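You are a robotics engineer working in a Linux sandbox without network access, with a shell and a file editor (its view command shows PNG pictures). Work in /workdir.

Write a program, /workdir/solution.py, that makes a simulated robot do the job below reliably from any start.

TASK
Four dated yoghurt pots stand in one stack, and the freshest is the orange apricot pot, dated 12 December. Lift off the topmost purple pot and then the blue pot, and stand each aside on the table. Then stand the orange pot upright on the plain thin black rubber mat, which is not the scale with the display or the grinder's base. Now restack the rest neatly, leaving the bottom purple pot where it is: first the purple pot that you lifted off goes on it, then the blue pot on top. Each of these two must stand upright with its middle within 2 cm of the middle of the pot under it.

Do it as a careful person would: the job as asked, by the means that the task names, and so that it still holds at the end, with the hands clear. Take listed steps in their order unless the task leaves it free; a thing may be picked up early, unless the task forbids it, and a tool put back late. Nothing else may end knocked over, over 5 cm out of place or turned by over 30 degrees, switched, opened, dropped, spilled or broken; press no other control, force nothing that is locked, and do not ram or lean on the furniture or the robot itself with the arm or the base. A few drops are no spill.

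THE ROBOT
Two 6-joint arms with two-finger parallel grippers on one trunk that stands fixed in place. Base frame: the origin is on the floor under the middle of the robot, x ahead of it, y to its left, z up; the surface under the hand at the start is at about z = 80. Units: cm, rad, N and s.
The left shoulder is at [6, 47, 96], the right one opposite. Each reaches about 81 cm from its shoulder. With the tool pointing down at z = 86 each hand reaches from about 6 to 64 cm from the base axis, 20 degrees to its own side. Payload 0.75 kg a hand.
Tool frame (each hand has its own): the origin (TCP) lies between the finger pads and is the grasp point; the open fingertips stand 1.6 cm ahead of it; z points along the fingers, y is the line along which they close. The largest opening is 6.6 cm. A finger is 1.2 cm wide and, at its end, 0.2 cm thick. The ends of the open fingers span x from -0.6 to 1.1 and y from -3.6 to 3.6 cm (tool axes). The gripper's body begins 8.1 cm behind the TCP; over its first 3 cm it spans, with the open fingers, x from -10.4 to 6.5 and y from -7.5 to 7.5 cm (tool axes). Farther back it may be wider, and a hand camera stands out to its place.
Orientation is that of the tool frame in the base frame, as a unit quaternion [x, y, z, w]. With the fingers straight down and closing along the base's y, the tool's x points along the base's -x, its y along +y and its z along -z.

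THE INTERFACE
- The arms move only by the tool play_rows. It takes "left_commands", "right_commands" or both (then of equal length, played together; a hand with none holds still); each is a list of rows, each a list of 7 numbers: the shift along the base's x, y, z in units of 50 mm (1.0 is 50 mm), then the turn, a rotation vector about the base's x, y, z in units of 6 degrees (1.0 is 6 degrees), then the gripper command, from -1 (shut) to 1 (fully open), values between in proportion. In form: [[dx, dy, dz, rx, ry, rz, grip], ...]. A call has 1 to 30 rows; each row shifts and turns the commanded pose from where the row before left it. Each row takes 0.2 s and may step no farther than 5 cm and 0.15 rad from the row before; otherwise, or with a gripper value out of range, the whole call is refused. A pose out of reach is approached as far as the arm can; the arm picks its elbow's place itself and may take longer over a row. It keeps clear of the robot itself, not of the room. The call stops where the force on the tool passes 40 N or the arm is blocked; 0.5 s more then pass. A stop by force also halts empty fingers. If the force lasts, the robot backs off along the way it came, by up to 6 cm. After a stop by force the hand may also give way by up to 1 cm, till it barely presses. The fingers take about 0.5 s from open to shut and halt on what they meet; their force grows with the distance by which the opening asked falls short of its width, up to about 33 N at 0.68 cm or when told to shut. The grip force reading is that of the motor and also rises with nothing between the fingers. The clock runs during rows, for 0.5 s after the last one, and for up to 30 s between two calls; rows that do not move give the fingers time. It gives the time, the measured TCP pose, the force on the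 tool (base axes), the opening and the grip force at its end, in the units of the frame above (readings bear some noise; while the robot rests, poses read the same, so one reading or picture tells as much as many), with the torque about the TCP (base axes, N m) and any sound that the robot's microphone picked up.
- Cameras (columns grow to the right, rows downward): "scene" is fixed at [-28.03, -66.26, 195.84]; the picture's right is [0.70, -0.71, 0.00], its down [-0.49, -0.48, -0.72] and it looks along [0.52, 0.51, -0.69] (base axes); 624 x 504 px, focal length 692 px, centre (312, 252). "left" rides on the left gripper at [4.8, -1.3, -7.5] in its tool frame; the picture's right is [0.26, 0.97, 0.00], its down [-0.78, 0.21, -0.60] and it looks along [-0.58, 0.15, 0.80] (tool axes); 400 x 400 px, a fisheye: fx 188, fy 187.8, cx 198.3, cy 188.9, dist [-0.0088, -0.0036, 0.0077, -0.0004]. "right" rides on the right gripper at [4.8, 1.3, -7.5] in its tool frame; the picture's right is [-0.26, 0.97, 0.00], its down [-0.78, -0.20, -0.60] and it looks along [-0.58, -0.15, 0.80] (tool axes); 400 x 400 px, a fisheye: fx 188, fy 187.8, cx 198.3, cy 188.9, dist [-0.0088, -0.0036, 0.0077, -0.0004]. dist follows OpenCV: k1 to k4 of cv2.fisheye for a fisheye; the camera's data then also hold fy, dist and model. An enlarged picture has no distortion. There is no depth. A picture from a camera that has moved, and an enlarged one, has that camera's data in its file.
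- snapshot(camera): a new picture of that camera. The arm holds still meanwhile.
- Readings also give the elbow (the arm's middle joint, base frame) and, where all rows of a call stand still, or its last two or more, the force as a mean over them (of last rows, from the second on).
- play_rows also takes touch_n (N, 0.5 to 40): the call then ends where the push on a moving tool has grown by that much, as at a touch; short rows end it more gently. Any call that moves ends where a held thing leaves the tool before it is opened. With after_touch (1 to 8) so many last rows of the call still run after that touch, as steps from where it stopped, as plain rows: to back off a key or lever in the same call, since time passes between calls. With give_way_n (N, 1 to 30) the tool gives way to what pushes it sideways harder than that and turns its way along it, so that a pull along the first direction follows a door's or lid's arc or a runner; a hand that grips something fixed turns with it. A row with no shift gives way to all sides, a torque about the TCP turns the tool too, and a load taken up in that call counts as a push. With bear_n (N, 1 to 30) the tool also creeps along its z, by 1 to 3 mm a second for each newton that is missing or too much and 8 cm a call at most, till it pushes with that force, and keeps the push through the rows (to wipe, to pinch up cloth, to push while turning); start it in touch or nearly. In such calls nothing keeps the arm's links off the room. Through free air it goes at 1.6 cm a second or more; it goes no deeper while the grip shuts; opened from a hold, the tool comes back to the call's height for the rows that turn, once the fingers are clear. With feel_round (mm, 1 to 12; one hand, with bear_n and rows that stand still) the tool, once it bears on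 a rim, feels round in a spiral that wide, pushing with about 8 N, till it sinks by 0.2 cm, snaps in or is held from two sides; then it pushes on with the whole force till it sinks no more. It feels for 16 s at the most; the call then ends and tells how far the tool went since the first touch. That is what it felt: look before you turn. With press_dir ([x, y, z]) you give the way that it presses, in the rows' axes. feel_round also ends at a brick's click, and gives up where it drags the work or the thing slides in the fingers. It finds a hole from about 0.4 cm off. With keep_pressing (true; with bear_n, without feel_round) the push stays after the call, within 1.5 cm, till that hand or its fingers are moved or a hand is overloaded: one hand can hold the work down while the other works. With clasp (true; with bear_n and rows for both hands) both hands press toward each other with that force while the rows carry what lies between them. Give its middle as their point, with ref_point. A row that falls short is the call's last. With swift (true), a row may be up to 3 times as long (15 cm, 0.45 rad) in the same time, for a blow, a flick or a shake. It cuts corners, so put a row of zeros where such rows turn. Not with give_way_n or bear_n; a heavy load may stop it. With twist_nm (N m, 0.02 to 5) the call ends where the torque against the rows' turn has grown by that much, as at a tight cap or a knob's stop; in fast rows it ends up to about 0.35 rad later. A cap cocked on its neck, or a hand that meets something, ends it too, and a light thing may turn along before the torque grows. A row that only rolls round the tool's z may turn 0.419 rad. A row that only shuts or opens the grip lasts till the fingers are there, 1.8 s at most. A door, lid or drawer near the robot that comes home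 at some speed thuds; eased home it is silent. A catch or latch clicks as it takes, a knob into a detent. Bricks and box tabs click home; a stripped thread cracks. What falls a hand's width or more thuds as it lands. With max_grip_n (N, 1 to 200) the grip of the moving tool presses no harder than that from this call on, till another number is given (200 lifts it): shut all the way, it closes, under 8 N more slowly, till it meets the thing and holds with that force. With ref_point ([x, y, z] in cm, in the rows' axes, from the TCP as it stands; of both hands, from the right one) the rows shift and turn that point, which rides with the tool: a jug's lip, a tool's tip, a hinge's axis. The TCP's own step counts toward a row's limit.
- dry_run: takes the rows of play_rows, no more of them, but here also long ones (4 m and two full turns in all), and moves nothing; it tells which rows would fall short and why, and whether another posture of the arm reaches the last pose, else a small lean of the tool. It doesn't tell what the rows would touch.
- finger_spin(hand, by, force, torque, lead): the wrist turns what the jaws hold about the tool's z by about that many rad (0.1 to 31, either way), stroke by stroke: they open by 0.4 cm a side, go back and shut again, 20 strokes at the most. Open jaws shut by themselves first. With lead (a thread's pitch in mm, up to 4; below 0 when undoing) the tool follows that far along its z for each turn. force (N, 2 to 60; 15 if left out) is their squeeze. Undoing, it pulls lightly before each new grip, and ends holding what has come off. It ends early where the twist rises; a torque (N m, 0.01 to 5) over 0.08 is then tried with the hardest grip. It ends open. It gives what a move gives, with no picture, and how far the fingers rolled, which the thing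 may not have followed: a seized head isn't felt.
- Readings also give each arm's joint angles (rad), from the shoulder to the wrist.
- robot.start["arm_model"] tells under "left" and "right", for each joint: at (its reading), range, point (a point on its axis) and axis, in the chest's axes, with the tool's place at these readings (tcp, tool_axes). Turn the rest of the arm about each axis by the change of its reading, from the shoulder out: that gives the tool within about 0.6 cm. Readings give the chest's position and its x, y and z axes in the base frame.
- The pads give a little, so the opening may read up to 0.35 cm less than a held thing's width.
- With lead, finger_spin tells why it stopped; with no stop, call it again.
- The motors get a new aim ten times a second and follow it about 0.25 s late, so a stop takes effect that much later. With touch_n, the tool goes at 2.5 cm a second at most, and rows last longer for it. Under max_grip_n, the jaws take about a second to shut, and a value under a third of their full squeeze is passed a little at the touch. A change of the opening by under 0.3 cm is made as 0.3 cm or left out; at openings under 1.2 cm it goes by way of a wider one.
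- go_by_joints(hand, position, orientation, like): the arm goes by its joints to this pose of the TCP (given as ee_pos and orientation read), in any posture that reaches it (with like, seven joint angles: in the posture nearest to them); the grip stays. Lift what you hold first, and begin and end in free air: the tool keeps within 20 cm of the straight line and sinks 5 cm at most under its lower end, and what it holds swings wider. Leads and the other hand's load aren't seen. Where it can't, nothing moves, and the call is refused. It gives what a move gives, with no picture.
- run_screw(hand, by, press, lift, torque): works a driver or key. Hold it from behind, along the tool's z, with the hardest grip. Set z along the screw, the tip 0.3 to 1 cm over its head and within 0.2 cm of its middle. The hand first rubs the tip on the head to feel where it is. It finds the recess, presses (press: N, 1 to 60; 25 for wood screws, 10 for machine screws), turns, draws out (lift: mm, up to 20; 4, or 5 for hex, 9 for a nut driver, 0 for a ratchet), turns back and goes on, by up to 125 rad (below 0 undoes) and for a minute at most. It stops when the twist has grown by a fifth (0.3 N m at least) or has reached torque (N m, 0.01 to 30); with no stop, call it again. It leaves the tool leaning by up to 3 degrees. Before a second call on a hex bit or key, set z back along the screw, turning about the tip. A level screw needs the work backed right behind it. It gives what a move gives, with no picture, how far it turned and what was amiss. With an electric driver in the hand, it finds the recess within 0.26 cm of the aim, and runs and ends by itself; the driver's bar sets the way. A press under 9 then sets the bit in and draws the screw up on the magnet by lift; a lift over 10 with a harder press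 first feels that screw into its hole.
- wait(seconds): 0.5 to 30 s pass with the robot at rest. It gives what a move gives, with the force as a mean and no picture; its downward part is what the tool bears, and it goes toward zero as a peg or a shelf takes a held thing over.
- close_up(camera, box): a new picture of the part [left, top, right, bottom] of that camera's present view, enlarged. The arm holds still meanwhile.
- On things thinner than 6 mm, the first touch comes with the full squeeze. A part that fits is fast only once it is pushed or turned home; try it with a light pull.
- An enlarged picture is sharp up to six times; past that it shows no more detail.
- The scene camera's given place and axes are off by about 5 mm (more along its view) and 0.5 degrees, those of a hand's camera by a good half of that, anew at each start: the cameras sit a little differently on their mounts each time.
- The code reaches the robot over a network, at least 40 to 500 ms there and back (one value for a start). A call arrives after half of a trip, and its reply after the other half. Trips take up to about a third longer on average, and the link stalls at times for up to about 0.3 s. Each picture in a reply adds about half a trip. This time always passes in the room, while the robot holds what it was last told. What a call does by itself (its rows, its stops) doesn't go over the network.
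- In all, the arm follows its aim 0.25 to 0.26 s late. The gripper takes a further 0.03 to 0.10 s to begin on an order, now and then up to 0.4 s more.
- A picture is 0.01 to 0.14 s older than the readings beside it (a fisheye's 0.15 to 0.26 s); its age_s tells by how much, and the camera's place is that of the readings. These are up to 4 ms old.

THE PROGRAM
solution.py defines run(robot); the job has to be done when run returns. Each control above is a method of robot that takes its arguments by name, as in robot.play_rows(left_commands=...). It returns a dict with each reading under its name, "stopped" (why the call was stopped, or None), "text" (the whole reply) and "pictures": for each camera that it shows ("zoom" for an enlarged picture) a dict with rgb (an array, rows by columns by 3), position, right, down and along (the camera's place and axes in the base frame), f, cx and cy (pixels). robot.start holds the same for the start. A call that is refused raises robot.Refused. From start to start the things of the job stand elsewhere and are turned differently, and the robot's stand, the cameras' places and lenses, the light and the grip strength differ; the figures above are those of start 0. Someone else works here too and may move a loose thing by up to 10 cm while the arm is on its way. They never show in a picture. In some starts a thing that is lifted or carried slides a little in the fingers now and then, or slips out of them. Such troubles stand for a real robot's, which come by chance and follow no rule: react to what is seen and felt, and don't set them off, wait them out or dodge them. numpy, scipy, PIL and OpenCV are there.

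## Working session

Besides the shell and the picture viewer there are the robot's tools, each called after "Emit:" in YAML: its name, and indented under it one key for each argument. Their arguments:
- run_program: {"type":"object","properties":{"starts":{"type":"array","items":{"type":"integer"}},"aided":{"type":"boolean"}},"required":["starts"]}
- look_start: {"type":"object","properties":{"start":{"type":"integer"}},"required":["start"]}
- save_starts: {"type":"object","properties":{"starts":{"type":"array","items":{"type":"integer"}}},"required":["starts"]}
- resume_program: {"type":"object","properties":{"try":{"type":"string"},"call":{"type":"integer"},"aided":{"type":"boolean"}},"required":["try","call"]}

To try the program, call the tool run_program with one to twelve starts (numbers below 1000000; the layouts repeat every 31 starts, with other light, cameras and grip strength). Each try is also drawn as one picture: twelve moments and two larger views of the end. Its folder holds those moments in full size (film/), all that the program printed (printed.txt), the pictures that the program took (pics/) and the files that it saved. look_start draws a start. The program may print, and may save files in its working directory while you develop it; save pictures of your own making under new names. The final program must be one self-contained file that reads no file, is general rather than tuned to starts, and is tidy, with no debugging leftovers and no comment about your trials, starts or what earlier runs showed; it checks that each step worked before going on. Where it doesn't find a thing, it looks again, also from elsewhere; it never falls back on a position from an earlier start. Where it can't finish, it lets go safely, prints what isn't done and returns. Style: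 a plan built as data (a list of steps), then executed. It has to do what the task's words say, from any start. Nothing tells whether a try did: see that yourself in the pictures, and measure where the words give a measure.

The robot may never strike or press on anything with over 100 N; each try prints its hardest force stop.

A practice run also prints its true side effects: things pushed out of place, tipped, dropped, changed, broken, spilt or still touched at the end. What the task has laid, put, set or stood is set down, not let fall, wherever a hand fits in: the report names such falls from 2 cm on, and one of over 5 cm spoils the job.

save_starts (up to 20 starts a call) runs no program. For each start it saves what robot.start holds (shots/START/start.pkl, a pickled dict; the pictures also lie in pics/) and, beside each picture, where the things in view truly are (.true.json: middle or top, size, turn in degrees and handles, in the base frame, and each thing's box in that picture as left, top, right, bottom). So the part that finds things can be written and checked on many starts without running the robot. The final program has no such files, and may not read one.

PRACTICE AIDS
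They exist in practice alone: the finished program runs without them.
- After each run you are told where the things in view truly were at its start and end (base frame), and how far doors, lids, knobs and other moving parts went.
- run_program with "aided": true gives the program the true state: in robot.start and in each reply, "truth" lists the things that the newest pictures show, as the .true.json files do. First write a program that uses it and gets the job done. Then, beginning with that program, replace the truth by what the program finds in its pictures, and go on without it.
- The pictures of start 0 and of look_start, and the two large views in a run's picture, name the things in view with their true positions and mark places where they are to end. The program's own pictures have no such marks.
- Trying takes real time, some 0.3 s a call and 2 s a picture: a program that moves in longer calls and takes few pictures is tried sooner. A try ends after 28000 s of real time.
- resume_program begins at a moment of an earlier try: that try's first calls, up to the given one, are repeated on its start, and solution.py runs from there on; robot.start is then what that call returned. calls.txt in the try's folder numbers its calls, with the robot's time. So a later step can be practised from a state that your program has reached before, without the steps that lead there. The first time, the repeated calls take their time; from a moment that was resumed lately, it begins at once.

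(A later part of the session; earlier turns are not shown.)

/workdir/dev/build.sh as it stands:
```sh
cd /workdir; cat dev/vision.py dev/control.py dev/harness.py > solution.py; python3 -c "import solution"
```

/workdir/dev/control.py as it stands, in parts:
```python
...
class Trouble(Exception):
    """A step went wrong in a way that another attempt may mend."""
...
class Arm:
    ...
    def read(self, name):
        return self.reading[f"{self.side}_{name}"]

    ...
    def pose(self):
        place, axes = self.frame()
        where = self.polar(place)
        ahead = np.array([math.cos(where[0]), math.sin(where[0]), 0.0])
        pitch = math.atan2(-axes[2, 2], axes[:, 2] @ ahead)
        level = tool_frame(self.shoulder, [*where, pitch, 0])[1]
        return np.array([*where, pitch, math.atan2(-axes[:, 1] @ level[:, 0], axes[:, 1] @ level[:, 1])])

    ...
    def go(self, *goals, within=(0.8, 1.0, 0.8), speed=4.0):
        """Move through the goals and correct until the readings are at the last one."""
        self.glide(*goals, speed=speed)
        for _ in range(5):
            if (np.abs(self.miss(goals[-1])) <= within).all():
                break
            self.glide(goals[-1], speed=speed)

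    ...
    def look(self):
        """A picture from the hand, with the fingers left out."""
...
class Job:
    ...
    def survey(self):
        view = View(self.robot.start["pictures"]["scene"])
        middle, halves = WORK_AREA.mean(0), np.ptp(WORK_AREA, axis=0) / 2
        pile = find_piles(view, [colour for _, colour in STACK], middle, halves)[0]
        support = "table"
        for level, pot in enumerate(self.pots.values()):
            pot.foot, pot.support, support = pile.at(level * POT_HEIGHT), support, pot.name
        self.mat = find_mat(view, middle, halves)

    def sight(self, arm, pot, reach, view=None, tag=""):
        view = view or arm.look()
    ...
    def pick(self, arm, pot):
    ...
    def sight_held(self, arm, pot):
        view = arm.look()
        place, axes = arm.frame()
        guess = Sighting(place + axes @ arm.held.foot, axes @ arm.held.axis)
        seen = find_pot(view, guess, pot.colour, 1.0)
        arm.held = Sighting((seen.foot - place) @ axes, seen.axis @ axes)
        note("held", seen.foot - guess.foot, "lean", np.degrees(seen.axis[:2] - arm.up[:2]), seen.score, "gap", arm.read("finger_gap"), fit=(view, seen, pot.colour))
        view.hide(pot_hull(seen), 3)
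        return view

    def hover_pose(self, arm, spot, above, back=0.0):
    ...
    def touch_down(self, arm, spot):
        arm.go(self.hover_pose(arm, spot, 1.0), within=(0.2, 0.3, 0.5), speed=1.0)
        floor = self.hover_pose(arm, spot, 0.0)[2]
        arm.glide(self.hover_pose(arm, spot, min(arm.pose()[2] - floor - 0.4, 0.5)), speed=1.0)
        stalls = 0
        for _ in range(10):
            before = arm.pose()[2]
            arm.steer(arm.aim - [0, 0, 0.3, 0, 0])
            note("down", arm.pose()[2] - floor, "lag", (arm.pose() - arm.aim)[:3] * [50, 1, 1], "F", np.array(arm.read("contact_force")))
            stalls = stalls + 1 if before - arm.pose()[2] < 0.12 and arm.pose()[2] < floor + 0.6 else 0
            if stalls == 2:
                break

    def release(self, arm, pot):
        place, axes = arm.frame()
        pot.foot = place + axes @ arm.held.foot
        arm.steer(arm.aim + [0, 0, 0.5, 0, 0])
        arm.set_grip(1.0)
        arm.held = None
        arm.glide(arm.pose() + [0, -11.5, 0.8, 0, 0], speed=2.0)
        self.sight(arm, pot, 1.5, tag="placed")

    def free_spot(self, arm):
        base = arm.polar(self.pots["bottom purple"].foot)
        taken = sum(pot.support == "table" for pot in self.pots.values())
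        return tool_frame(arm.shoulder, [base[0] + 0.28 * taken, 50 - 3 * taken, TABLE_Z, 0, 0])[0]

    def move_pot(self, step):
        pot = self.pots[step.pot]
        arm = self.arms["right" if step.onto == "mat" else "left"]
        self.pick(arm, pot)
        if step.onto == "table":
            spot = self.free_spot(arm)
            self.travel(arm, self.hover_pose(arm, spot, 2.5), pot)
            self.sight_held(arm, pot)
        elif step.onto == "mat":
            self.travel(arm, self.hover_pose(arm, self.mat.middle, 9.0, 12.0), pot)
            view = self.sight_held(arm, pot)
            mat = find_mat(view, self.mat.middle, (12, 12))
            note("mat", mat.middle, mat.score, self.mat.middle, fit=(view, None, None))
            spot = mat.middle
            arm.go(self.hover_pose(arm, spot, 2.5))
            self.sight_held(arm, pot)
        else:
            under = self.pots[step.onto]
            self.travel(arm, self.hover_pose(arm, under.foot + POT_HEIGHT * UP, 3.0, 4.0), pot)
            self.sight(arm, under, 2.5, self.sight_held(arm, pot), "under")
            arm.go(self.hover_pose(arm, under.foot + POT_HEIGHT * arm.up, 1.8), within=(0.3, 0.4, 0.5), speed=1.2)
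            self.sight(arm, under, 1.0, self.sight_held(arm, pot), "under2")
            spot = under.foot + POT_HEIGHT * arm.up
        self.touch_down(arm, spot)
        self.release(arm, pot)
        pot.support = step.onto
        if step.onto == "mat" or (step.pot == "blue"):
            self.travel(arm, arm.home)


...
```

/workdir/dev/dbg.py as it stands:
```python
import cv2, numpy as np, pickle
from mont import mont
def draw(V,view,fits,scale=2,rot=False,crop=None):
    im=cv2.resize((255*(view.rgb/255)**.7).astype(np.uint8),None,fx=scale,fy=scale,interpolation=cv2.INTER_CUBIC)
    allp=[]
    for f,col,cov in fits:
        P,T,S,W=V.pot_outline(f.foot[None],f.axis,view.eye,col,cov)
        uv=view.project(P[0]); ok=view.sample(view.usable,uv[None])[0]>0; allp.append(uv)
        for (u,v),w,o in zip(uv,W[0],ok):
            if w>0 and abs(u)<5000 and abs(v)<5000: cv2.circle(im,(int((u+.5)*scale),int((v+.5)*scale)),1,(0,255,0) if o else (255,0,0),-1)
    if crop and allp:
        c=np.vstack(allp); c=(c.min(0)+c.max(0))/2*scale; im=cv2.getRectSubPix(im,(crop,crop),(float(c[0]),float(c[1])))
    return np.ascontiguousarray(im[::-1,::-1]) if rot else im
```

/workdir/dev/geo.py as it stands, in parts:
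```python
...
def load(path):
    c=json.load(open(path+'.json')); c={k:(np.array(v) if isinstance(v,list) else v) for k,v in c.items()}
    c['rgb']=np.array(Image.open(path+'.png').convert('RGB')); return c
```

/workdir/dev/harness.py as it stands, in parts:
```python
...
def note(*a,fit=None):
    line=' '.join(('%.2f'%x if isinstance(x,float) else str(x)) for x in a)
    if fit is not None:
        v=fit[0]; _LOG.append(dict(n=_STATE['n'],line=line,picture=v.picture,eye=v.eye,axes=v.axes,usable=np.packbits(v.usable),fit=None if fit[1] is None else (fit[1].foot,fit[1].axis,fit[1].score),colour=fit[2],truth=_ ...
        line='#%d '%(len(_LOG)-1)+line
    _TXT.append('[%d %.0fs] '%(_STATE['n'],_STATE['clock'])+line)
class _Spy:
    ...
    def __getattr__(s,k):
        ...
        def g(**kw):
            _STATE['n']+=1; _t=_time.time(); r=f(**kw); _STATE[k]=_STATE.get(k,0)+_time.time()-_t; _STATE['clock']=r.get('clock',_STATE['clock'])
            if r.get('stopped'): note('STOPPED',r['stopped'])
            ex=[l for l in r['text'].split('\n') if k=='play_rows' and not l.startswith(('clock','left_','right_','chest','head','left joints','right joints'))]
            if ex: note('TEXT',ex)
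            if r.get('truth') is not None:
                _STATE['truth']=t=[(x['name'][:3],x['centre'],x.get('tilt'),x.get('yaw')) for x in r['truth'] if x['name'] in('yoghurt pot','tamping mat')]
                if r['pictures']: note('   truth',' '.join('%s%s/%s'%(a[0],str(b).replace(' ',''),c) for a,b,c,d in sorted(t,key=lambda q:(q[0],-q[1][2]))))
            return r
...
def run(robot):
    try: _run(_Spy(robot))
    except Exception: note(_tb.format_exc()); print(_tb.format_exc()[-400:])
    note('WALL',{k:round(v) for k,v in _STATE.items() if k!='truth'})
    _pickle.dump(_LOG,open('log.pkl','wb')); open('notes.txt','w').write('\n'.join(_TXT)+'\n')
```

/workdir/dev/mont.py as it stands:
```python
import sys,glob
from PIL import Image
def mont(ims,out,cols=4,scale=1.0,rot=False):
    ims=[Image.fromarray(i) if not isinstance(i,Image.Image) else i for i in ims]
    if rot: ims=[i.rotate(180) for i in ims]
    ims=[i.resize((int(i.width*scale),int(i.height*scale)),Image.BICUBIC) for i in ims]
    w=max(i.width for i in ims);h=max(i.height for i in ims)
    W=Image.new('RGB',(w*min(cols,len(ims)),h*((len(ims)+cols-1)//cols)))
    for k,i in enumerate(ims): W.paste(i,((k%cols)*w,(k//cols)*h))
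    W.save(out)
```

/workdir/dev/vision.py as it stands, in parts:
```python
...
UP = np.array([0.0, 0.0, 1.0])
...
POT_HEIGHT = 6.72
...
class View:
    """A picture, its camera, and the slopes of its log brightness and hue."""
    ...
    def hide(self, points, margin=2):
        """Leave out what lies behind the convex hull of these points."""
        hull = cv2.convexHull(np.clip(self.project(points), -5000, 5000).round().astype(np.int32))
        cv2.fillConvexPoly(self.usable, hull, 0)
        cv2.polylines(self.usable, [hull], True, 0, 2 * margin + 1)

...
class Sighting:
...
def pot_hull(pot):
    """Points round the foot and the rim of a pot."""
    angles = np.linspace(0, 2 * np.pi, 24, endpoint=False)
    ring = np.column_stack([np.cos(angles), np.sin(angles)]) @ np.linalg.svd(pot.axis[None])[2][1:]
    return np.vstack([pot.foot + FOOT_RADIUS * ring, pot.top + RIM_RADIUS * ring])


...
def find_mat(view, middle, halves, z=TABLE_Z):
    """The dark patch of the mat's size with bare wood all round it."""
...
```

View /tmp/a.png

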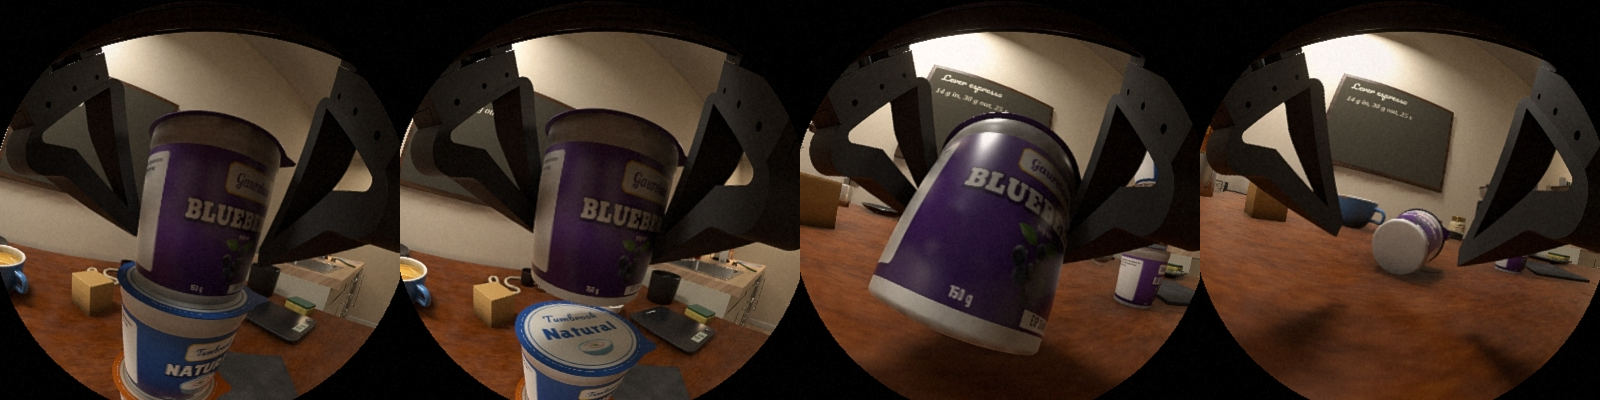

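View /workdir/runs/007_start10/film.png

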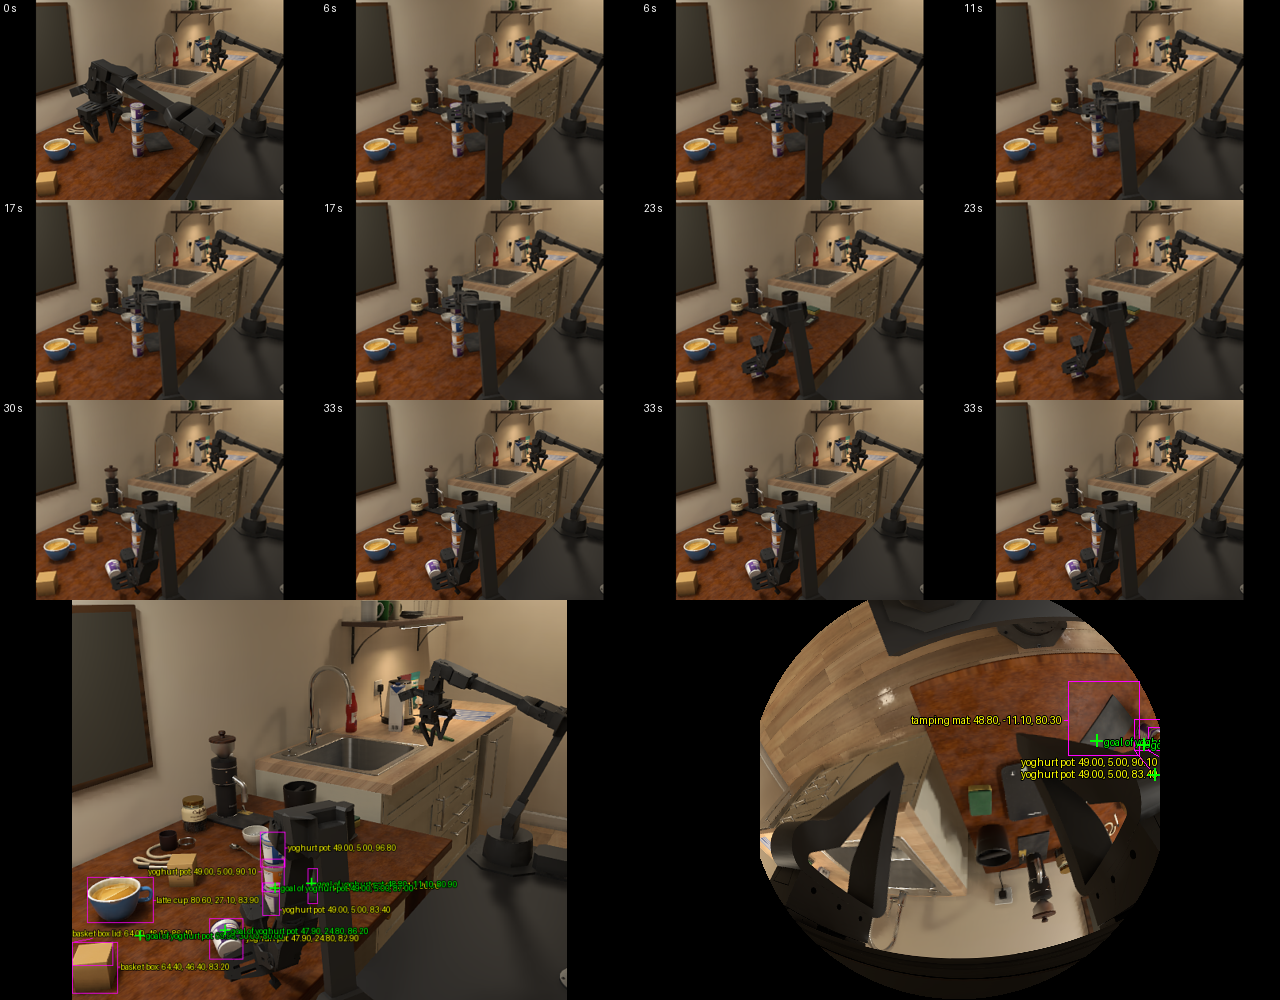

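```bash
cd /workdir && cp -r dev /tmp/dev_v1 && python3 - <<'E'
import re
s=open('dev/control.py').read()
s=s.replace("arm.pose()[2] < floor + 0.6 else 0","arm.pose()[2] < floor + 1.6 else 0")
s=s.replace("""        view.hide(pot_hull(seen), 3)
        return view
""","""        if seen.score < 0.42:
            raise Trouble("held pot unclear")
        view.hide(pot_hull(seen), 3)
        return view
""")
s=s.replace("""        self.mat = find_mat(view, middle, halves)
""","""        self.mat = find_mat(view, middle, halves)
        self.mat_offset = self.mat.middle - pile.foot
""")
s=s.replace("""        self.pick(arm, pot)
        if step.onto == "table":""","""        self.pick(arm, pot)
        if step.onto == "mat":
            self.mat.middle = pot.foot - POT_HEIGHT * UP + self.mat_offset
        if step.onto == "table":""")
s=s.replace("""            spot = mat.middle
""","""            spot = self.mat.middle
""")
s=s.replace("""        self.sight(arm, pot, 1.5, tag="placed")
""","""        self.sight(arm, pot, 1.5, tag="placed")
        if arm.side == "right":
            arm.go(arm.pose() + [0, 0, 12, 0.4, 0])
            note("matview", fit=(arm.look(), None, None))
            note("sceneview", fit=(View(self.robot.snapshot(camera="scene")["pictures"]["scene"]), None, None))
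""")
open('dev/control.py','w').write(s)
h=open('dev/harness.py').read()
h=h.replace("""truth=_STATE['truth'],extra=fit[3:]))""","""truth=_STATE['truth'],extra=fit[3:],reading=_STATE.get('reading')))""")
h=h.replace("""            if r.get('stopped'):""","""            _STATE['reading']={a:b for a,b in r.items() if a.startswith(('left_','right_'))}
            if r.get('stopped'):""")
h=h.replace("if k!='truth'","if k not in('truth','reading')")
open('dev/harness.py','w').write(h)
E
sh dev/build.sh; nproc
```

```text
2
```

Emit:
run_program:
  starts: [2,4,5,6,7,8,9,11,12,13,14,15]
  aided: true

```text
start 2: the program ran to its end; ended at 79 s after 56 calls; force stops 0; side effects: yoghurt cup is still touched; picture: runs/008_start2/film.png
truly, at the start (base frame, cm): yoghurt pot middle [44.0, 5.0, 103.5], turned -90.0 degrees; wooden table top [64.9, 30.0, 80.0], turned -90.0 degrees; yoghurt pot middle [44.0, 5.0, 96.8], turned -90.0 degrees; yoghurt pot middle [44.0, 5.0, 90.1], turned -90.0 degrees; tamping mat middle [46.2, -11.4, 80.3], turned 13.0 degrees; yoghurt pot middle [44.0, 5.0, 83.4], turned -90.0 degrees; basket box lid middle [59.0, 46.1, 86.4], turned to -0.0 degrees (shut 0.0, open 150.0); sponge middle [57.0, -52.0, 81.6]; basket box middle [59.4, 46.4, 83.2], turned 132.0 degrees
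truly, at the end (base frame, cm): yoghurt pot middle [47.0, 23.2, 83.4], turned -72.0 degrees; wooden table top [64.9, 30.0, 80.0], turned -90.0 degrees; yoghurt pot middle [49.6, 36.0, 83.4], turned -57.0 degrees; yoghurt pot middle [44.1, 5.1, 90.1], turned -90.0 degrees; tamping mat middle [46.2, -11.4, 80.3], turned 13.0 degrees; yoghurt pot middle [44.0, 5.0, 83.4], turned -90.0 degrees; tamper box lid middle [74.9, 6.2, 86.8], turned to -0.0 degrees (shut 0.0, open 150.0); tamper box middle [74.7, 6.5, 83.4], turned -146.0 degrees; teaspoon middle [71.5, -16.0, 80.7], turned -10.0 degrees; kitchen scale middle [58.0, -36.0, 80.9], turned -90.0 degrees; sugar bowl middle [74.0, -24.5, 82.0], turned -90.0 degrees; basket box lid middle [59.0, 46.1, 86.4], turned to -0.0 degrees (shut 0.0, open 150.0); latte cup middle [75.6, 27.1, 83.9], turned -90.0 degrees; marker pen middle [85.9, 4.6, 80.5], turned 121.0 degrees; basket box middle [59.4, 46.4, 83.2], turned 132.0 degrees
truly, parts that move: basket box lid turns from 0 (shut) to 150 (open) degrees: -0 at the start, -0 to -0 on the way, -0 at the end; tamper box lid turns from 0 (shut) to 150 (open) degrees: -0 at the start, -0 to -0 on the way, -0 at the end
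not done: the orange pot is not where it was

start 4: the program ran to its end; ended at 223 s after 138 calls; force stops 0; side effects: none; picture: runs/008_start4/film.png
truly, at the start (base frame, cm): yoghurt pot middle [44.0, 0.0, 103.5], turned -90.0 degrees; wooden table top [64.9, 25.0, 80.0], turned -90.0 degrees; yoghurt pot middle [44.0, 0.0, 96.8], turned -90.0 degrees; yoghurt pot middle [44.0, 0.0, 90.1], turned -90.0 degrees; tamping mat middle [44.3, -15.7, 80.3], turned 27.0 degrees; yoghurt pot middle [44.0, 0.0, 83.4], turned -90.0 degrees; basket box lid middle [59.0, 41.1, 86.4], turned to -0.0 degrees (shut 0.0, open 150.0); sponge middle [57.0, -57.0, 81.6]; espresso cup middle [52.5, 66.0, 82.8], turned 180.0 degrees; basket box middle [59.4, 41.4, 83.2], turned 132.0 degrees; kitchen scale middle [58.0, -41.0, 80.9], turned -90.0 degrees
truly, at the end (base frame, cm): yoghurt pot middle [44.0, 0.0, 90.1], turned -90.0 degrees; wooden table top [64.9, 25.0, 80.0], turned -90.0 degrees; yoghurt pot middle [44.0, 0.1, 96.8], turned -89.0 degrees; yoghurt pot middle [43.7, -14.4, 84.0], turned -99.0 degrees; tamping mat middle [44.3, -15.7, 80.3], turned 27.0 degrees; yoghurt pot middle [44.0, 0.0, 83.4], turned -90.0 degrees; basket box lid middle [59.0, 41.1, 86.4], turned to -0.0 degrees (shut 0.0, open 150.0); sponge middle [57.0, -57.0, 81.6]; kitchen scale middle [58.0, -41.0, 80.9], turned -90.0 degrees
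truly, parts that move: basket box lid turns from 0 (shut) to 150 (open) degrees: -0 at the start, -0 to -0 on the way, -0 at the end; tamper box lid turns from 0 (shut) to 150 (open) degrees: -0 at the start, -0 to -0 on the way, -0 at the end

start 5: the program ran to its end; ended at 45 s after 35 calls; force stops 0; side effects: none; picture: runs/008_start5/film.png
truly, at the start (base frame, cm): yoghurt pot middle [44.0, 10.0, 103.5], turned -90.0 degrees; wooden table top [64.9, 35.0, 80.0], turned -90.0 degrees; yoghurt pot middle [44.0, 10.0, 96.8], turned -90.0 degrees; yoghurt pot middle [44.0, 10.0, 90.1], turned -90.0 degrees; tamping mat middle [47.6, -7.4, 80.3], turned -31.0 degrees; yoghurt pot middle [44.0, 10.0, 83.4], turned -90.0 degrees; basket box lid middle [59.0, 51.1, 86.4], turned to -0.0 degrees (shut 0.0, open 150.0); sponge middle [57.0, -47.0, 81.6]; basket box middle [59.4, 51.4, 83.2], turned 132.0 degrees
truly, at the end (base frame, cm): yoghurt pot middle [48.3, 24.2, 83.4], turned -76.0 degrees; wooden table top [64.9, 35.0, 80.0], turned -90.0 degrees; yoghurt pot middle [44.0, 10.0, 96.8], turned -90.0 degrees; yoghurt pot middle [44.0, 10.0, 90.1], turned -90.0 degrees; tamping mat middle [47.6, -7.4, 80.3], turned -31.0 degrees; yoghurt pot middle [44.0, 10.0, 83.4], turned -90.0 degrees; basket box lid middle [59.0, 51.1, 86.4], turned to -0.0 degrees (shut 0.0, open 150.0); basket box middle [59.4, 51.4, 83.2], turned 132.0 degrees; latte cup middle [75.6, 32.1, 83.9], turned -90.0 degrees; tamper box middle [74.7, 11.5, 83.4], turned -146.0 degrees; tamper box lid middle [74.9, 11.2, 86.8], turned to -0.0 degrees (shut 0.0, open 150.0); sponge middle [57.0, -47.0, 81.6]
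truly, parts that move: basket box lid turns from 0 (shut) to 150 (open) degrees: -0 at the start, -0 to -0 on the way, -0 at the end; tamper box lid turns from 0 (shut) to 150 (open) degrees: -0 at the start, -0 to -0 on the way, -0 at the end
not done: the upper purple pot is not where it was

start 6: the program ran to its end; ended at 189 s after 138 calls; force stops 0; side effects: none; picture: runs/008_start6/film.png
truly, at the start (base frame, cm): yoghurt pot middle [44.0, 5.0, 103.5], turned -90.0 degrees; wooden table top [64.9, 30.0, 80.0], turned -90.0 degrees; yoghurt pot middle [44.0, 5.0, 96.8], turned -90.0 degrees; yoghurt pot middle [44.0, 5.0, 90.1], turned -90.0 degrees; tamping mat middle [47.9, -10.0, 80.3], turned 87.0 degrees; yoghurt pot middle [44.0, 5.0, 83.4], turned -90.0 degrees; basket box lid middle [59.0, 46.1, 86.4], turned to -0.0 degrees (shut 0.0, open 150.0); sponge middle [57.0, -52.0, 81.6]; basket box middle [59.4, 46.4, 83.2], turned 132.0 degrees
truly, at the end (base frame, cm): yoghurt pot middle [43.9, 4.8, 90.1], turned -90.0 degrees; wooden table top [64.9, 30.0, 80.0], turned -90.0 degrees; yoghurt pot middle [43.9, 4.9, 96.8], turned -90.0 degrees; yoghurt pot middle [47.9, -9.7, 84.0], turned -102.0 degrees; tamping mat middle [47.9, -10.0, 80.3], turned 87.0 degrees; yoghurt pot middle [44.0, 5.0, 83.4], turned -90.0 degrees; basket box lid middle [59.0, 46.1, 86.4], turned to -0.0 degrees (shut 0.0, open 150.0); sponge middle [57.0, -52.0, 81.6]
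truly, parts that move: basket box lid turns from 0 (shut) to 150 (open) degrees: -0 at the start, -0 to -0 on the way, -0 at the end; tamper box lid turns from 0 (shut) to 150 (open) degrees: -0 at the start, -0 to -0 on the way, -0 at the end

start 7: the program ran to its end; ended at 59 s after 39 calls; force stops 0; side effects: yoghurt cup is still touched; picture: runs/008_start7/film.png
truly, at the start (base frame, cm): yoghurt pot middle [44.0, 5.0, 103.5], turned -90.0 degrees; wooden table top [64.9, 30.0, 80.0], turned -90.0 degrees; yoghurt pot middle [44.0, 5.0, 96.8], turned -90.0 degrees; yoghurt pot middle [44.0, 5.0, 90.1], turned -90.0 degrees; tamping mat middle [43.5, -11.1, 80.3], turned -150.0 degrees; yoghurt pot middle [44.0, 5.0, 83.4], turned -90.0 degrees; basket box lid middle [59.0, 46.1, 86.4], turned to -0.0 degrees (shut 0.0, open 150.0); sponge middle [57.0, -52.0, 81.6]; basket box middle [59.4, 46.4, 83.2], turned 132.0 degrees
truly, at the end (base frame, cm): yoghurt pot middle [46.4, 23.2, 83.4], turned -74.0 degrees; wooden table top [64.9, 30.0, 80.0], turned -90.0 degrees; yoghurt pot middle [48.2, 35.7, 100.2], turned -57.0 degrees; yoghurt pot middle [44.0, 5.0, 90.1], turned -90.0 degrees; tamping mat middle [43.5, -11.1, 80.3], turned -150.0 degrees; yoghurt pot middle [44.0, 5.0, 83.4], turned -90.0 degrees; basket box lid middle [59.0, 46.1, 86.4], turned to -0.0 degrees (shut 0.0, open 150.0); basket box middle [59.4, 46.4, 83.2], turned 132.0 degrees; latte cup middle [75.6, 27.1, 83.9], turned -90.0 degrees; espresso cup middle [52.5, 71.0, 82.8], turned 180.0 degrees; milk pitcher middle [65.1, 68.5, 84.7], turned 60.0 degrees; tamper box lid middle [74.9, 6.2, 86.8], turned to -0.0 degrees (shut 0.0, open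 150.0); tamper box middle [74.7, 6.5, 83.4], turned -146.0 degrees; sponge middle [57.0, -52.0, 81.6]
truly, parts that move: basket box lid turns from 0 (shut) to 150 (open) degrees: -0 at the start, -0 to -0 on the way, -0 at the end; tamper box lid turns from 0 (shut) to 150 (open) degrees: -0 at the start, -0 to -0 on the way, -0 at the end
not done: the left arm stopped short: out of reach

start 8: the program ran to its end; ended at 26 s after 21 calls; force stops 0; side effects: yoghurt cup is still touched; picture: runs/008_start8/film.png
truly, at the start (base frame, cm): yoghurt pot middle [44.0, 5.0, 103.5], turned -90.0 degrees; wooden table top [64.9, 30.0, 80.0], turned -90.0 degrees; yoghurt pot middle [44.0, 5.0, 96.8], turned -90.0 degrees; yoghurt pot middle [44.0, 5.0, 90.1], turned -90.0 degrees; tamping mat middle [49.2, -14.3, 80.3], turned -80.0 degrees; yoghurt pot middle [44.0, 5.0, 83.4], turned -90.0 degrees; basket box lid middle [59.0, 46.1, 86.4], turned to -0.0 degrees (shut 0.0, open 150.0); sponge middle [57.0, -52.0, 81.6]; basket box middle [59.4, 46.4, 83.2], turned 132.0 degrees
truly, at the end (base frame, cm): yoghurt pot middle [45.6, 21.9, 99.0], turned -76.0 degrees; wooden table top [64.9, 30.0, 80.0], turned -90.0 degrees; yoghurt pot middle [44.0, 5.0, 96.8], turned -90.0 degrees; yoghurt pot middle [44.0, 5.0, 90.1], turned -90.0 degrees; tamping mat middle [49.2, -14.3, 80.3], turned -80.0 degrees; yoghurt pot middle [44.0, 5.0, 83.4], turned -90.0 degrees; basket box lid middle [59.0, 46.1, 86.4], turned to -0.0 degrees (shut 0.0, open 150.0); basket box middle [59.4, 46.4, 83.2], turned 132.0 degrees; latte cup middle [75.6, 27.1, 83.9], turned -90.0 degrees; tamper box lid middle [74.9, 6.2, 86.8], turned to -0.0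 degrees (shut 0.0, open 150.0); tamper box middle [74.7, 6.5, 83.4], turned -146.0 degrees; sponge middle [57.0, -52.0, 81.6]
truly, parts that move: basket box lid turns from 0 (shut) to 150 (open) degrees: -0 at the start, -0 to -0 on the way, -0 at the end; tamper box lid turns from 0 (shut) to 150 (open) degrees: -0 at the start, -0 to -0 on the way, -0 at the end
not done: the left arm stopped short: out of reach

start 9: the program ran to its end; ended at 180 s after 128 calls; force stops 0; side effects: none; picture: runs/008_start9/film.png
truly, at the start (base frame, cm): yoghurt pot middle [44.0, 5.0, 103.5], turned -90.0 degrees; wooden table top [64.9, 30.0, 80.0], turned -90.0 degrees; yoghurt pot middle [44.0, 5.0, 96.8], turned -90.0 degrees; yoghurt pot middle [44.0, 5.0, 90.1], turned -90.0 degrees; tamping mat middle [45.6, -14.6, 80.3], turned -79.0 degrees; yoghurt pot middle [44.0, 5.0, 83.4], turned -90.0 degrees; basket box lid middle [59.0, 46.1, 86.4], turned to -0.0 degrees (shut 0.0, open 150.0); sponge middle [57.0, -52.0, 81.6]; basket box middle [59.4, 46.4, 83.2], turned 132.0 degrees
truly, at the end (base frame, cm): yoghurt pot middle [44.1, 4.8, 90.1], turned -90.0 degrees; wooden table top [64.9, 30.0, 80.0], turned -90.0 degrees; yoghurt pot middle [44.2, 4.6, 96.8], turned -89.0 degrees; yoghurt pot middle [46.1, -14.1, 84.0], turned -104.0 degrees; tamping mat middle [45.6, -14.6, 80.3], turned -79.0 degrees; yoghurt pot middle [44.0, 5.0, 83.4], turned -90.0 degrees; basket box lid middle [59.0, 46.1, 86.4], turned to -0.0 degrees (shut 0.0, open 150.0); sponge middle [57.0, -52.0, 81.6]
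truly, parts that move: basket box lid turns from 0 (shut) to 150 (open) degrees: -0 at the start, -0 to -0 on the way, -0 at the end; tamper box lid turns from 0 (shut) to 150 (open) degrees: -0 at the start, -0 to -0 on the way, -0 at the end; kitchen scale tare button slides from 0 (shut) to 2 (open) mm: -0 at the start, -0 to -0 on the way, -0 at the end

start 11: the program ran to its end; ended at 9 s after 6 calls; force stops 0; side effects: none; picture: runs/008_start11/film.png
truly, at the start (base frame, cm): yoghurt pot middle [44.0, 5.0, 103.5], turned -90.0 degrees; wooden table top [64.9, 30.0, 80.0], turned -90.0 degrees; yoghurt pot middle [44.0, 5.0, 96.8], turned -90.0 degrees; yoghurt pot middle [44.0, 5.0, 90.1], turned -90.0 degrees; tamping mat middle [49.0, -13.5, 80.3], turned 75.0 degrees; yoghurt pot middle [44.0, 5.0, 83.4], turned -90.0 degrees; kitchen scale tare button middle [49.4, -41.5, 81.9], slid to -0.0 (shut 0.0, open 0.2); basket box lid middle [59.0, 46.1, 86.4], turned to -0.0 degrees (shut 0.0, open 150.0); sponge middle [57.0, -52.0, 81.6]; basket box middle [59.4, 46.4, 83.2], turned 132.0 degrees
truly, at the end (base frame, cm): yoghurt pot middle [44.0, 5.0, 103.5], turned -90.0 degrees; wooden table top [64.9, 30.0, 80.0], turned -90.0 degrees; yoghurt pot middle [44.0, 5.0, 96.8], turned -90.0 degrees; yoghurt pot middle [44.0, 5.0, 90.1], turned -90.0 degrees; tamping mat middle [49.0, -13.5, 80.3], turned 75.0 degrees; yoghurt pot middle [44.0, 5.0, 83.4], turned -90.0 degrees; kitchen scale tare button middle [49.4, -41.5, 81.9], slid to -0.0 (shut 0.0, open 0.2); sponge middle [57.0, -52.0, 81.6]
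truly, parts that move: kitchen scale tare button slides from 0 (shut) to 2 (open) mm: -0 at the start, -0 to -0 on the way, -0 at the end; basket box lid turns from 0 (shut) to 150 (open) degrees: -0 at the start, -0 to -0 on the way, -0 at the end
not done: the upper purple pot is not where it was

start 12: the program ran to its end; ended at 247 s after 130 calls; force stops 0; side effects: none; picture: runs/008_start12/film.png
truly, at the start (base frame, cm): yoghurt pot middle [44.0, 5.0, 103.5], turned -90.0 degrees; yoghurt pot middle [44.0, 5.0, 96.8], turned -90.0 degrees; yoghurt pot middle [44.0, 5.0, 90.1], turned -90.0 degrees; tamping mat middle [48.1, -12.1, 80.3], turned -3.0 degrees; yoghurt pot middle [44.0, 5.0, 83.4], turned -90.0 degrees; basket box lid middle [59.0, 46.1, 86.4], turned to -0.0 degrees (shut 0.0, open 150.0); sponge middle [57.0, -52.0, 81.6]; basket box middle [59.4, 46.4, 83.2], turned 132.0 degrees
truly, at the end (base frame, cm): yoghurt pot middle [43.9, 4.9, 90.1], turned -89.0 degrees; wooden table top [64.9, 30.0, 80.0], turned -90.0 degrees; yoghurt pot middle [43.8, 5.0, 96.8], turned -89.0 degrees; yoghurt pot middle [48.0, -11.7, 84.0], turned -103.0 degrees; tamping mat middle [48.1, -12.1, 80.3], turned -3.0 degrees; yoghurt pot middle [44.0, 5.0, 83.4], turned -90.0 degrees; basket box lid middle [59.0, 46.1, 86.4], turned to -0.0 degrees (shut 0.0, open 150.0); sponge middle [57.0, -52.0, 81.6]; basket box middle [59.4, 46.4, 83.2], turned 132.0 degrees
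truly, parts that move: basket box lid turns from 0 (shut) to 150 (open) degrees: -0 at the start, -0 to -0 on the way, -0 at the end; tamper box lid turns from 0 (shut) to 150 (open) degrees: -0 at the start, -0 to -0 on the way, -0 at the end; kitchen scale tare button slides from 0 (shut) to 2 (open) mm: -0 at the start, -0 to -0 on the way, -0 at the end

start 13: the program ran to its end; ended at 163 s after 121 calls; force stops 0; side effects: yoghurt cup is still touched; picture: runs/008_start13/film.png
truly, at the start (base frame, cm): yoghurt pot middle [49.0, 0.0, 103.5], turned -90.0 degrees; wooden table top [69.9, 25.0, 80.0], turned -90.0 degrees; yoghurt pot middle [49.0, 0.0, 96.8], turned -90.0 degrees; yoghurt pot middle [49.0, 0.0, 90.1], turned -90.0 degrees; tamping mat middle [53.4, -17.7, 80.3], turned 50.0 degrees; yoghurt pot middle [49.0, 0.0, 83.4], turned -90.0 degrees
truly, at the end (base frame, cm): yoghurt pot middle [49.2, -0.4, 90.1], turned -94.0 degrees; wooden table top [69.9, 25.0, 80.0], turned -90.0 degrees; yoghurt pot middle [48.9, 36.7, 83.4], turned -55.0 degrees; yoghurt pot middle [53.4, -17.5, 84.0], turned -105.0 degrees; tamping mat middle [53.4, -17.7, 80.3], turned 50.0 degrees; yoghurt pot middle [49.0, 0.0, 83.4], turned -90.0 degrees; basket box lid middle [64.0, 41.1, 86.4], turned to -0.0 degrees (shut 0.0, open 150.0); basket box middle [64.4, 41.4, 83.2], turned 132.0 degrees; espresso cup middle [57.5, 66.0, 82.8], turned 180.0 degrees; latte cup middle [80.6, 22.1, 83.9], turned -90.0 degrees; milk pitcher middle [70.1, 63.5, 84.7], turned 60.0 degrees; espresso cup middle [59.0, 75.0, 82.8], turned 110.0 degrees
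truly, parts that move: tamper box lid turns from 0 (shut) to 150 (open) degrees: -0 at the start, -0 to -0 on the way, -0 at the end; basket box lid turns from 0 (shut) to 150 (open) degrees: -0 at the start, -0 to -0 on the way, -0 at the end; kitchen scale tare button slides from 0 (shut) to 2 (open) mm: -0 at the start, -0 to -0 on the way, -0 at the end
not done: the blue pot is not where it was

start 14: the program ran to its end; ended at 57 s after 40 calls; force stops 0; side effects: yoghurt cup is still touched; picture: runs/008_start14/film.png
truly, at the start (base frame, cm): yoghurt pot middle [44.0, 0.0, 103.5], turned -90.0 degrees; yoghurt pot middle [44.0, 0.0, 96.8], turned -90.0 degrees; yoghurt pot middle [44.0, 0.0, 90.1], turned -90.0 degrees; tamping mat middle [45.3, -16.2, 80.3], turned 13.0 degrees; yoghurt pot middle [44.0, 0.0, 83.4], turned -90.0 degrees; kitchen scale tare button middle [49.4, -46.5, 81.9], slid to -0.0 (shut 0.0, open 0.2); basket box lid middle [59.0, 41.1, 86.4], turned to -0.0 degrees (shut 0.0, open 150.0); basket box middle [59.4, 41.4, 83.2], turned 132.0 degrees; espresso cup middle [52.5, 66.0, 82.8], turned 180.0 degrees; sponge middle [57.0, -57.0, 81.6]; kitchen scale middle [58.0, -41.0, 80.9], turned -90.0 degrees
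truly, at the end (base frame, cm): yoghurt pot middle [45.3, 21.3, 83.4], turned -71.0 degrees; yoghurt pot middle [43.3, 0.8, 99.0], turned -93.0 degrees; yoghurt pot middle [44.0, 0.0, 90.1], turned -90.0 degrees; tamping mat middle [45.3, -16.2, 80.3], turned 13.0 degrees; yoghurt pot middle [44.0, 0.0, 83.4], turned -90.0 degrees; tamper box lid middle [74.9, 1.2, 86.8], turned to -0.0 degrees (shut 0.0, open 150.0); tamper box middle [74.7, 1.5, 83.4], turned -146.0 degrees; kitchen scale tare button middle [49.4, -46.5, 81.9], slid to -0.0 (shut 0.0, open 0.2); latte cup middle [75.6, 22.1, 83.9], turned -90.0 degrees; sponge middle [57.0, -57.0, 81.6]; kitchen scale middle [58.0, -41.0, 80.9], turned -90.0 degrees
truly, parts that move: kitchen scale tare button slides from 0 (shut) to 2 (open) mm: -0 at the start, -0 to -0 on the way, -0 at the end; basket box lid turns from 0 (shut) to 150 (open) degrees: -0 at the start, -0 to -0 on the way, -0 at the end; tamper box lid turns from 0 (shut) to 150 (open) degrees: -0 at the start, -0 to -0 on the way, -0 at the end
not done: held pot unclear

start 15: the program ran to its end; ended at 193 s after 132 calls; force stops 0; side effects: none; picture: runs/008_start15/film.png
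truly, at the start (base frame, cm): yoghurt pot middle [44.0, 5.0, 103.5], turned -90.0 degrees; wooden table top [64.9, 30.0, 80.0], turned -90.0 degrees; yoghurt pot middle [44.0, 5.0, 96.8], turned -90.0 degrees; yoghurt pot middle [44.0, 5.0, 90.1], turned -90.0 degrees; tamping mat middle [48.9, -15.3, 80.3], turned -87.0 degrees; yoghurt pot middle [44.0, 5.0, 83.4], turned -90.0 degrees; basket box lid middle [59.0, 46.1, 86.4], turned to -0.0 degrees (shut 0.0, open 150.0); sponge middle [57.0, -52.0, 81.6]; basket box middle [59.4, 46.4, 83.2], turned 132.0 degrees
truly, at the end (base frame, cm): yoghurt pot middle [43.9, 5.0, 90.1], turned -90.0 degrees; wooden table top [64.9, 30.0, 80.0], turned -90.0 degrees; yoghurt pot middle [44.2, 4.9, 96.8], turned -90.0 degrees; yoghurt pot middle [49.3, -15.4, 84.0], turned -108.0 degrees; tamping mat middle [48.9, -15.3, 80.3], turned -87.0 degrees; yoghurt pot middle [44.0, 5.0, 83.4], turned -90.0 degrees; basket box lid middle [59.0, 46.1, 86.4], turned to -0.0 degrees (shut 0.0, open 150.0); sponge middle [57.0, -52.0, 81.6]; basket box middle [59.4, 46.4, 83.2], turned 132.0 degrees
truly, parts that move: basket box lid turns from 0 (shut) to 150 (open) degrees: -0 at the start, -0 to -0 on the way, -0 at the end; tamper box lid turns from 0 (shut) to 150 (open) degrees: -0 at the start, -0 to -0 on the way, -0 at the end; kitchen scale tare button slides from 0 (shut) to 2 (open) mm: -0 at the start, -0 to -0 on the way, -0 at the end
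```

```bash
cd /workdir; for s in 2 5 11 13 14; do echo "== $s"; grep -v "glide\|TEXT" runs/008_start$s/notes.txt | grep -B7 TROUBLE | cut -c1-200; done; for s in 7 8; do echo "== $s"; grep -B2 TROUBLE runs/008_start$s/notes.txt | cut -c1-420; done
```

```text
== 2
[46 60s]    truth t[46.2,-11.4,80.3]/0 y[44.0,5.0,90.1]/0 y[47.0,23.2,83.4]/0 y[49.6,36.0,83.4]/0 y[44.0,5.0,83.4]/0
[46 60s] #11 sight placed blue d [0.01 0.18 0.12] at [49.02 36.02 79.92] lean [1.61 2.71] 0.58
[47 66s] STEP Step(pot='orange', onto='mat')
[49 72s]    truth t[46.2,-11.4,80.3]/0 y[44.0,5.0,90.1]/0 y[47.0,23.2,83.4]/0 y[49.6,36.0,83.4]/0 y[44.0,5.0,83.4]/0
[49 72s] #12 sight far orange d [ 0.47 -2.09 -1.83] at [46.26  2.91 84.89] lean [1.38 2.23] 0.58
[52 76s]    truth t[46.2,-11.4,80.3]/0 y[44.0,5.0,90.1]/0 y[47.0,23.2,83.4]/0 y[49.6,36.0,83.4]/0 y[44.0,5.0,83.4]/0
[52 76s] #13 sight 3.5 orange d [-1.58 -0.    0.61] at [44.76  3.03 85.5 ] lean [0.23 2.04] 0.19
[52 76s] TROUBLE the orange pot is not where it was
== 5
[23 31s] down 0.19 lag [-0.05  0.    0.87] F [-7.1  3.9 10.5]
[24 33s] down -0.06 lag [0.   0.06 0.92] F [-4.2  2.4 11.7]
[25 34s] down -0.29 lag [-0.01  0.06  0.99] F [-10.7   4.7  15.8]
[26 35s] down -0.30 lag [-0.02  0.12  1.28] F [-13.5   6.6  21.8]
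[27 36s] down -0.32 lag [-0.01  0.18  1.56] F [-18.1   7.3  24.8]
[31 41s]    truth t[47.6,-7.4,80.3]/0 y[44.0,10.0,96.8]/0 y[44.0,10.0,90.1]/0 y[48.3,24.2,83.4]/0 y[44.0,10.0,83.4]/0
[31 41s] #7 sight placed upper purple d [1.1  1.19 0.83] at [49.71 26.25 80.52] lean [0.68 4.12] 0.31
[31 41s] TROUBLE the upper purple pot is not where it was
== 11
[0 0s] STEP Step(pot='upper purple', onto='table')
[2 6s]    truth t[49.0,-13.5,80.3]/0 y[44.0,5.0,103.5]/0 y[44.0,5.0,96.8]/0 y[44.0,5.0,90.1]/0 y[44.0,5.0,83.4]/0
[2 6s] #0 sight far upper purple d [ 2.16  2.55 -0.59] at [44.3   5.16 99.57] lean [1.05 0.93] 0.35
[2 6s] TROUBLE the upper purple pot is not where it was
== 13
[113 150s]    truth t[53.4,-17.7,80.3]/0 y[49.2,-0.4,90.1]/0 y[53.4,-17.5,84.0]/0 y[48.9,36.7,83.4]/0 y[49.0,0.0,83.4]/0
[113 150s] #34 sight placed upper purple d [-1.49 -1.    0.3 ] at [47.2  -2.21 86.92] lean [-1.08 -0.67] 0.62
[113 150s] STEP Step(pot='blue', onto='upper purple')
[115 157s]    truth t[53.4,-17.7,80.3]/0 y[49.2,-0.4,90.1]/0 y[53.4,-17.5,84.0]/0 y[48.9,36.7,83.4]/0 y[49.0,0.0,83.4]/0
[115 157s] #35 sight far blue d [-0.62 -2.03 -0.22] at [47.11 32.3  80.31] lean [0.08 1.74] 0.60
[117 160s]    truth t[53.4,-17.7,80.3]/0 y[49.2,-0.4,90.1]/0 y[53.4,-17.5,84.0]/0 y[48.9,36.7,83.4]/0 y[49.0,0.0,83.4]/0
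[117 160s] #36 sight 3.5 blue d [ 0.55  1.27 -0.01] at [47.7  33.71 80.3 ] lean [-3.48 -2.4 ] 0.26
[117 160s] TROUBLE the blue pot is not where it was
== 14
[31 46s] miss [ 0.38  0.05 -0.15]
[33 48s]    truth t[45.3,-16.2,80.3]/0 y[44.0,0.0,96.8]/0 y[44.0,0.0,90.1]/0 y[45.3,21.3,83.4]/0 y[44.0,0.0,83.4]/0
[33 48s] #10 sight 0.0 blue d [-0.02  0.03  0.01] at [43.46 -0.69 93.47] lean [-3.2  -2.21] 0.60
[33 48s] miss [ 0.02 -0.08  0.01]
[34 51s] gap 5.58 9.50
[36 53s]    truth t[45.3,-16.2,80.3]/0 y[43.3,0.9,98.7]/23 y[44.0,0.0,90.1]/0 y[45.3,21.3,83.4]/0 y[44.0,0.0,83.4]/0
[36 53s] #11 held [ 0.33 -0.   -0.06] lean [ 2.69 -5.12] 0.32 gap 5.84
[36 53s] TROUBLE held pot unclear
== 7
[34 51s] #9 held [-0.07 -0.08 -0.04] lean [-0.32 -0.11] 0.59 gap 5.60
[35 55s] TEXT ["left hand out of reach, approached as far as the arm can: row 17 (row 17: the arm can't take that pose from this posture; short by 2.2 cm and 0.0 rad)"]
[35 55s] TROUBLE the left arm stopped short: out of reach
== 8
[16 19s] #4 held [-0.09 -0.05 -0.07] lean [2.16 0.2 ] 0.69 gap 5.56
[17 23s] TEXT ["left hand out of reach, approached as far as the arm can: row 14 (row 14: the arm can't take that pose from this posture; short by 3.5 cm and 0.0 rad)"]
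[17 23s] TROUBLE the left arm stopped short: out of reach
```

```bash
cd /workdir && cat > dev/show.py <<'E'
import sys,pickle; sys.path.insert(0,'/workdir/dev')
import numpy as np, vision as V
from dbg import draw, mont
def view_of(e):
    v=V.View(e['picture'],e['eye'],e['axes']); v.usable=np.unpackbits(e['usable'])[:v.usable.size].reshape(v.usable.shape); return v
def entry(spec):
    r,k=spec.split(':'); a,b=r.split('_'); L=pickle.load(open(f'/workdir/runs/{a}_start{b}/log.pkl','rb')); return L[int(k)]
if __name__=='__main__':
    ims=[]
    for spec in sys.argv[1:]:
        e=entry(spec); v=view_of(e)
        ims.append(draw(V,v,[] if e['fit'] is None else [(V.Sighting(*e['fit']),e['colour'],False)],1,rot='dist' in e['picture']))
    mont(ims,'/tmp/a.png',4)
E
python3 dev/show.py 008_2:-1 008_5:-1 008_11:-1 008_13:-1 008_14:-1 008_14:-2 008_13:-2 008_2:-2
```

```text
(no output)
```

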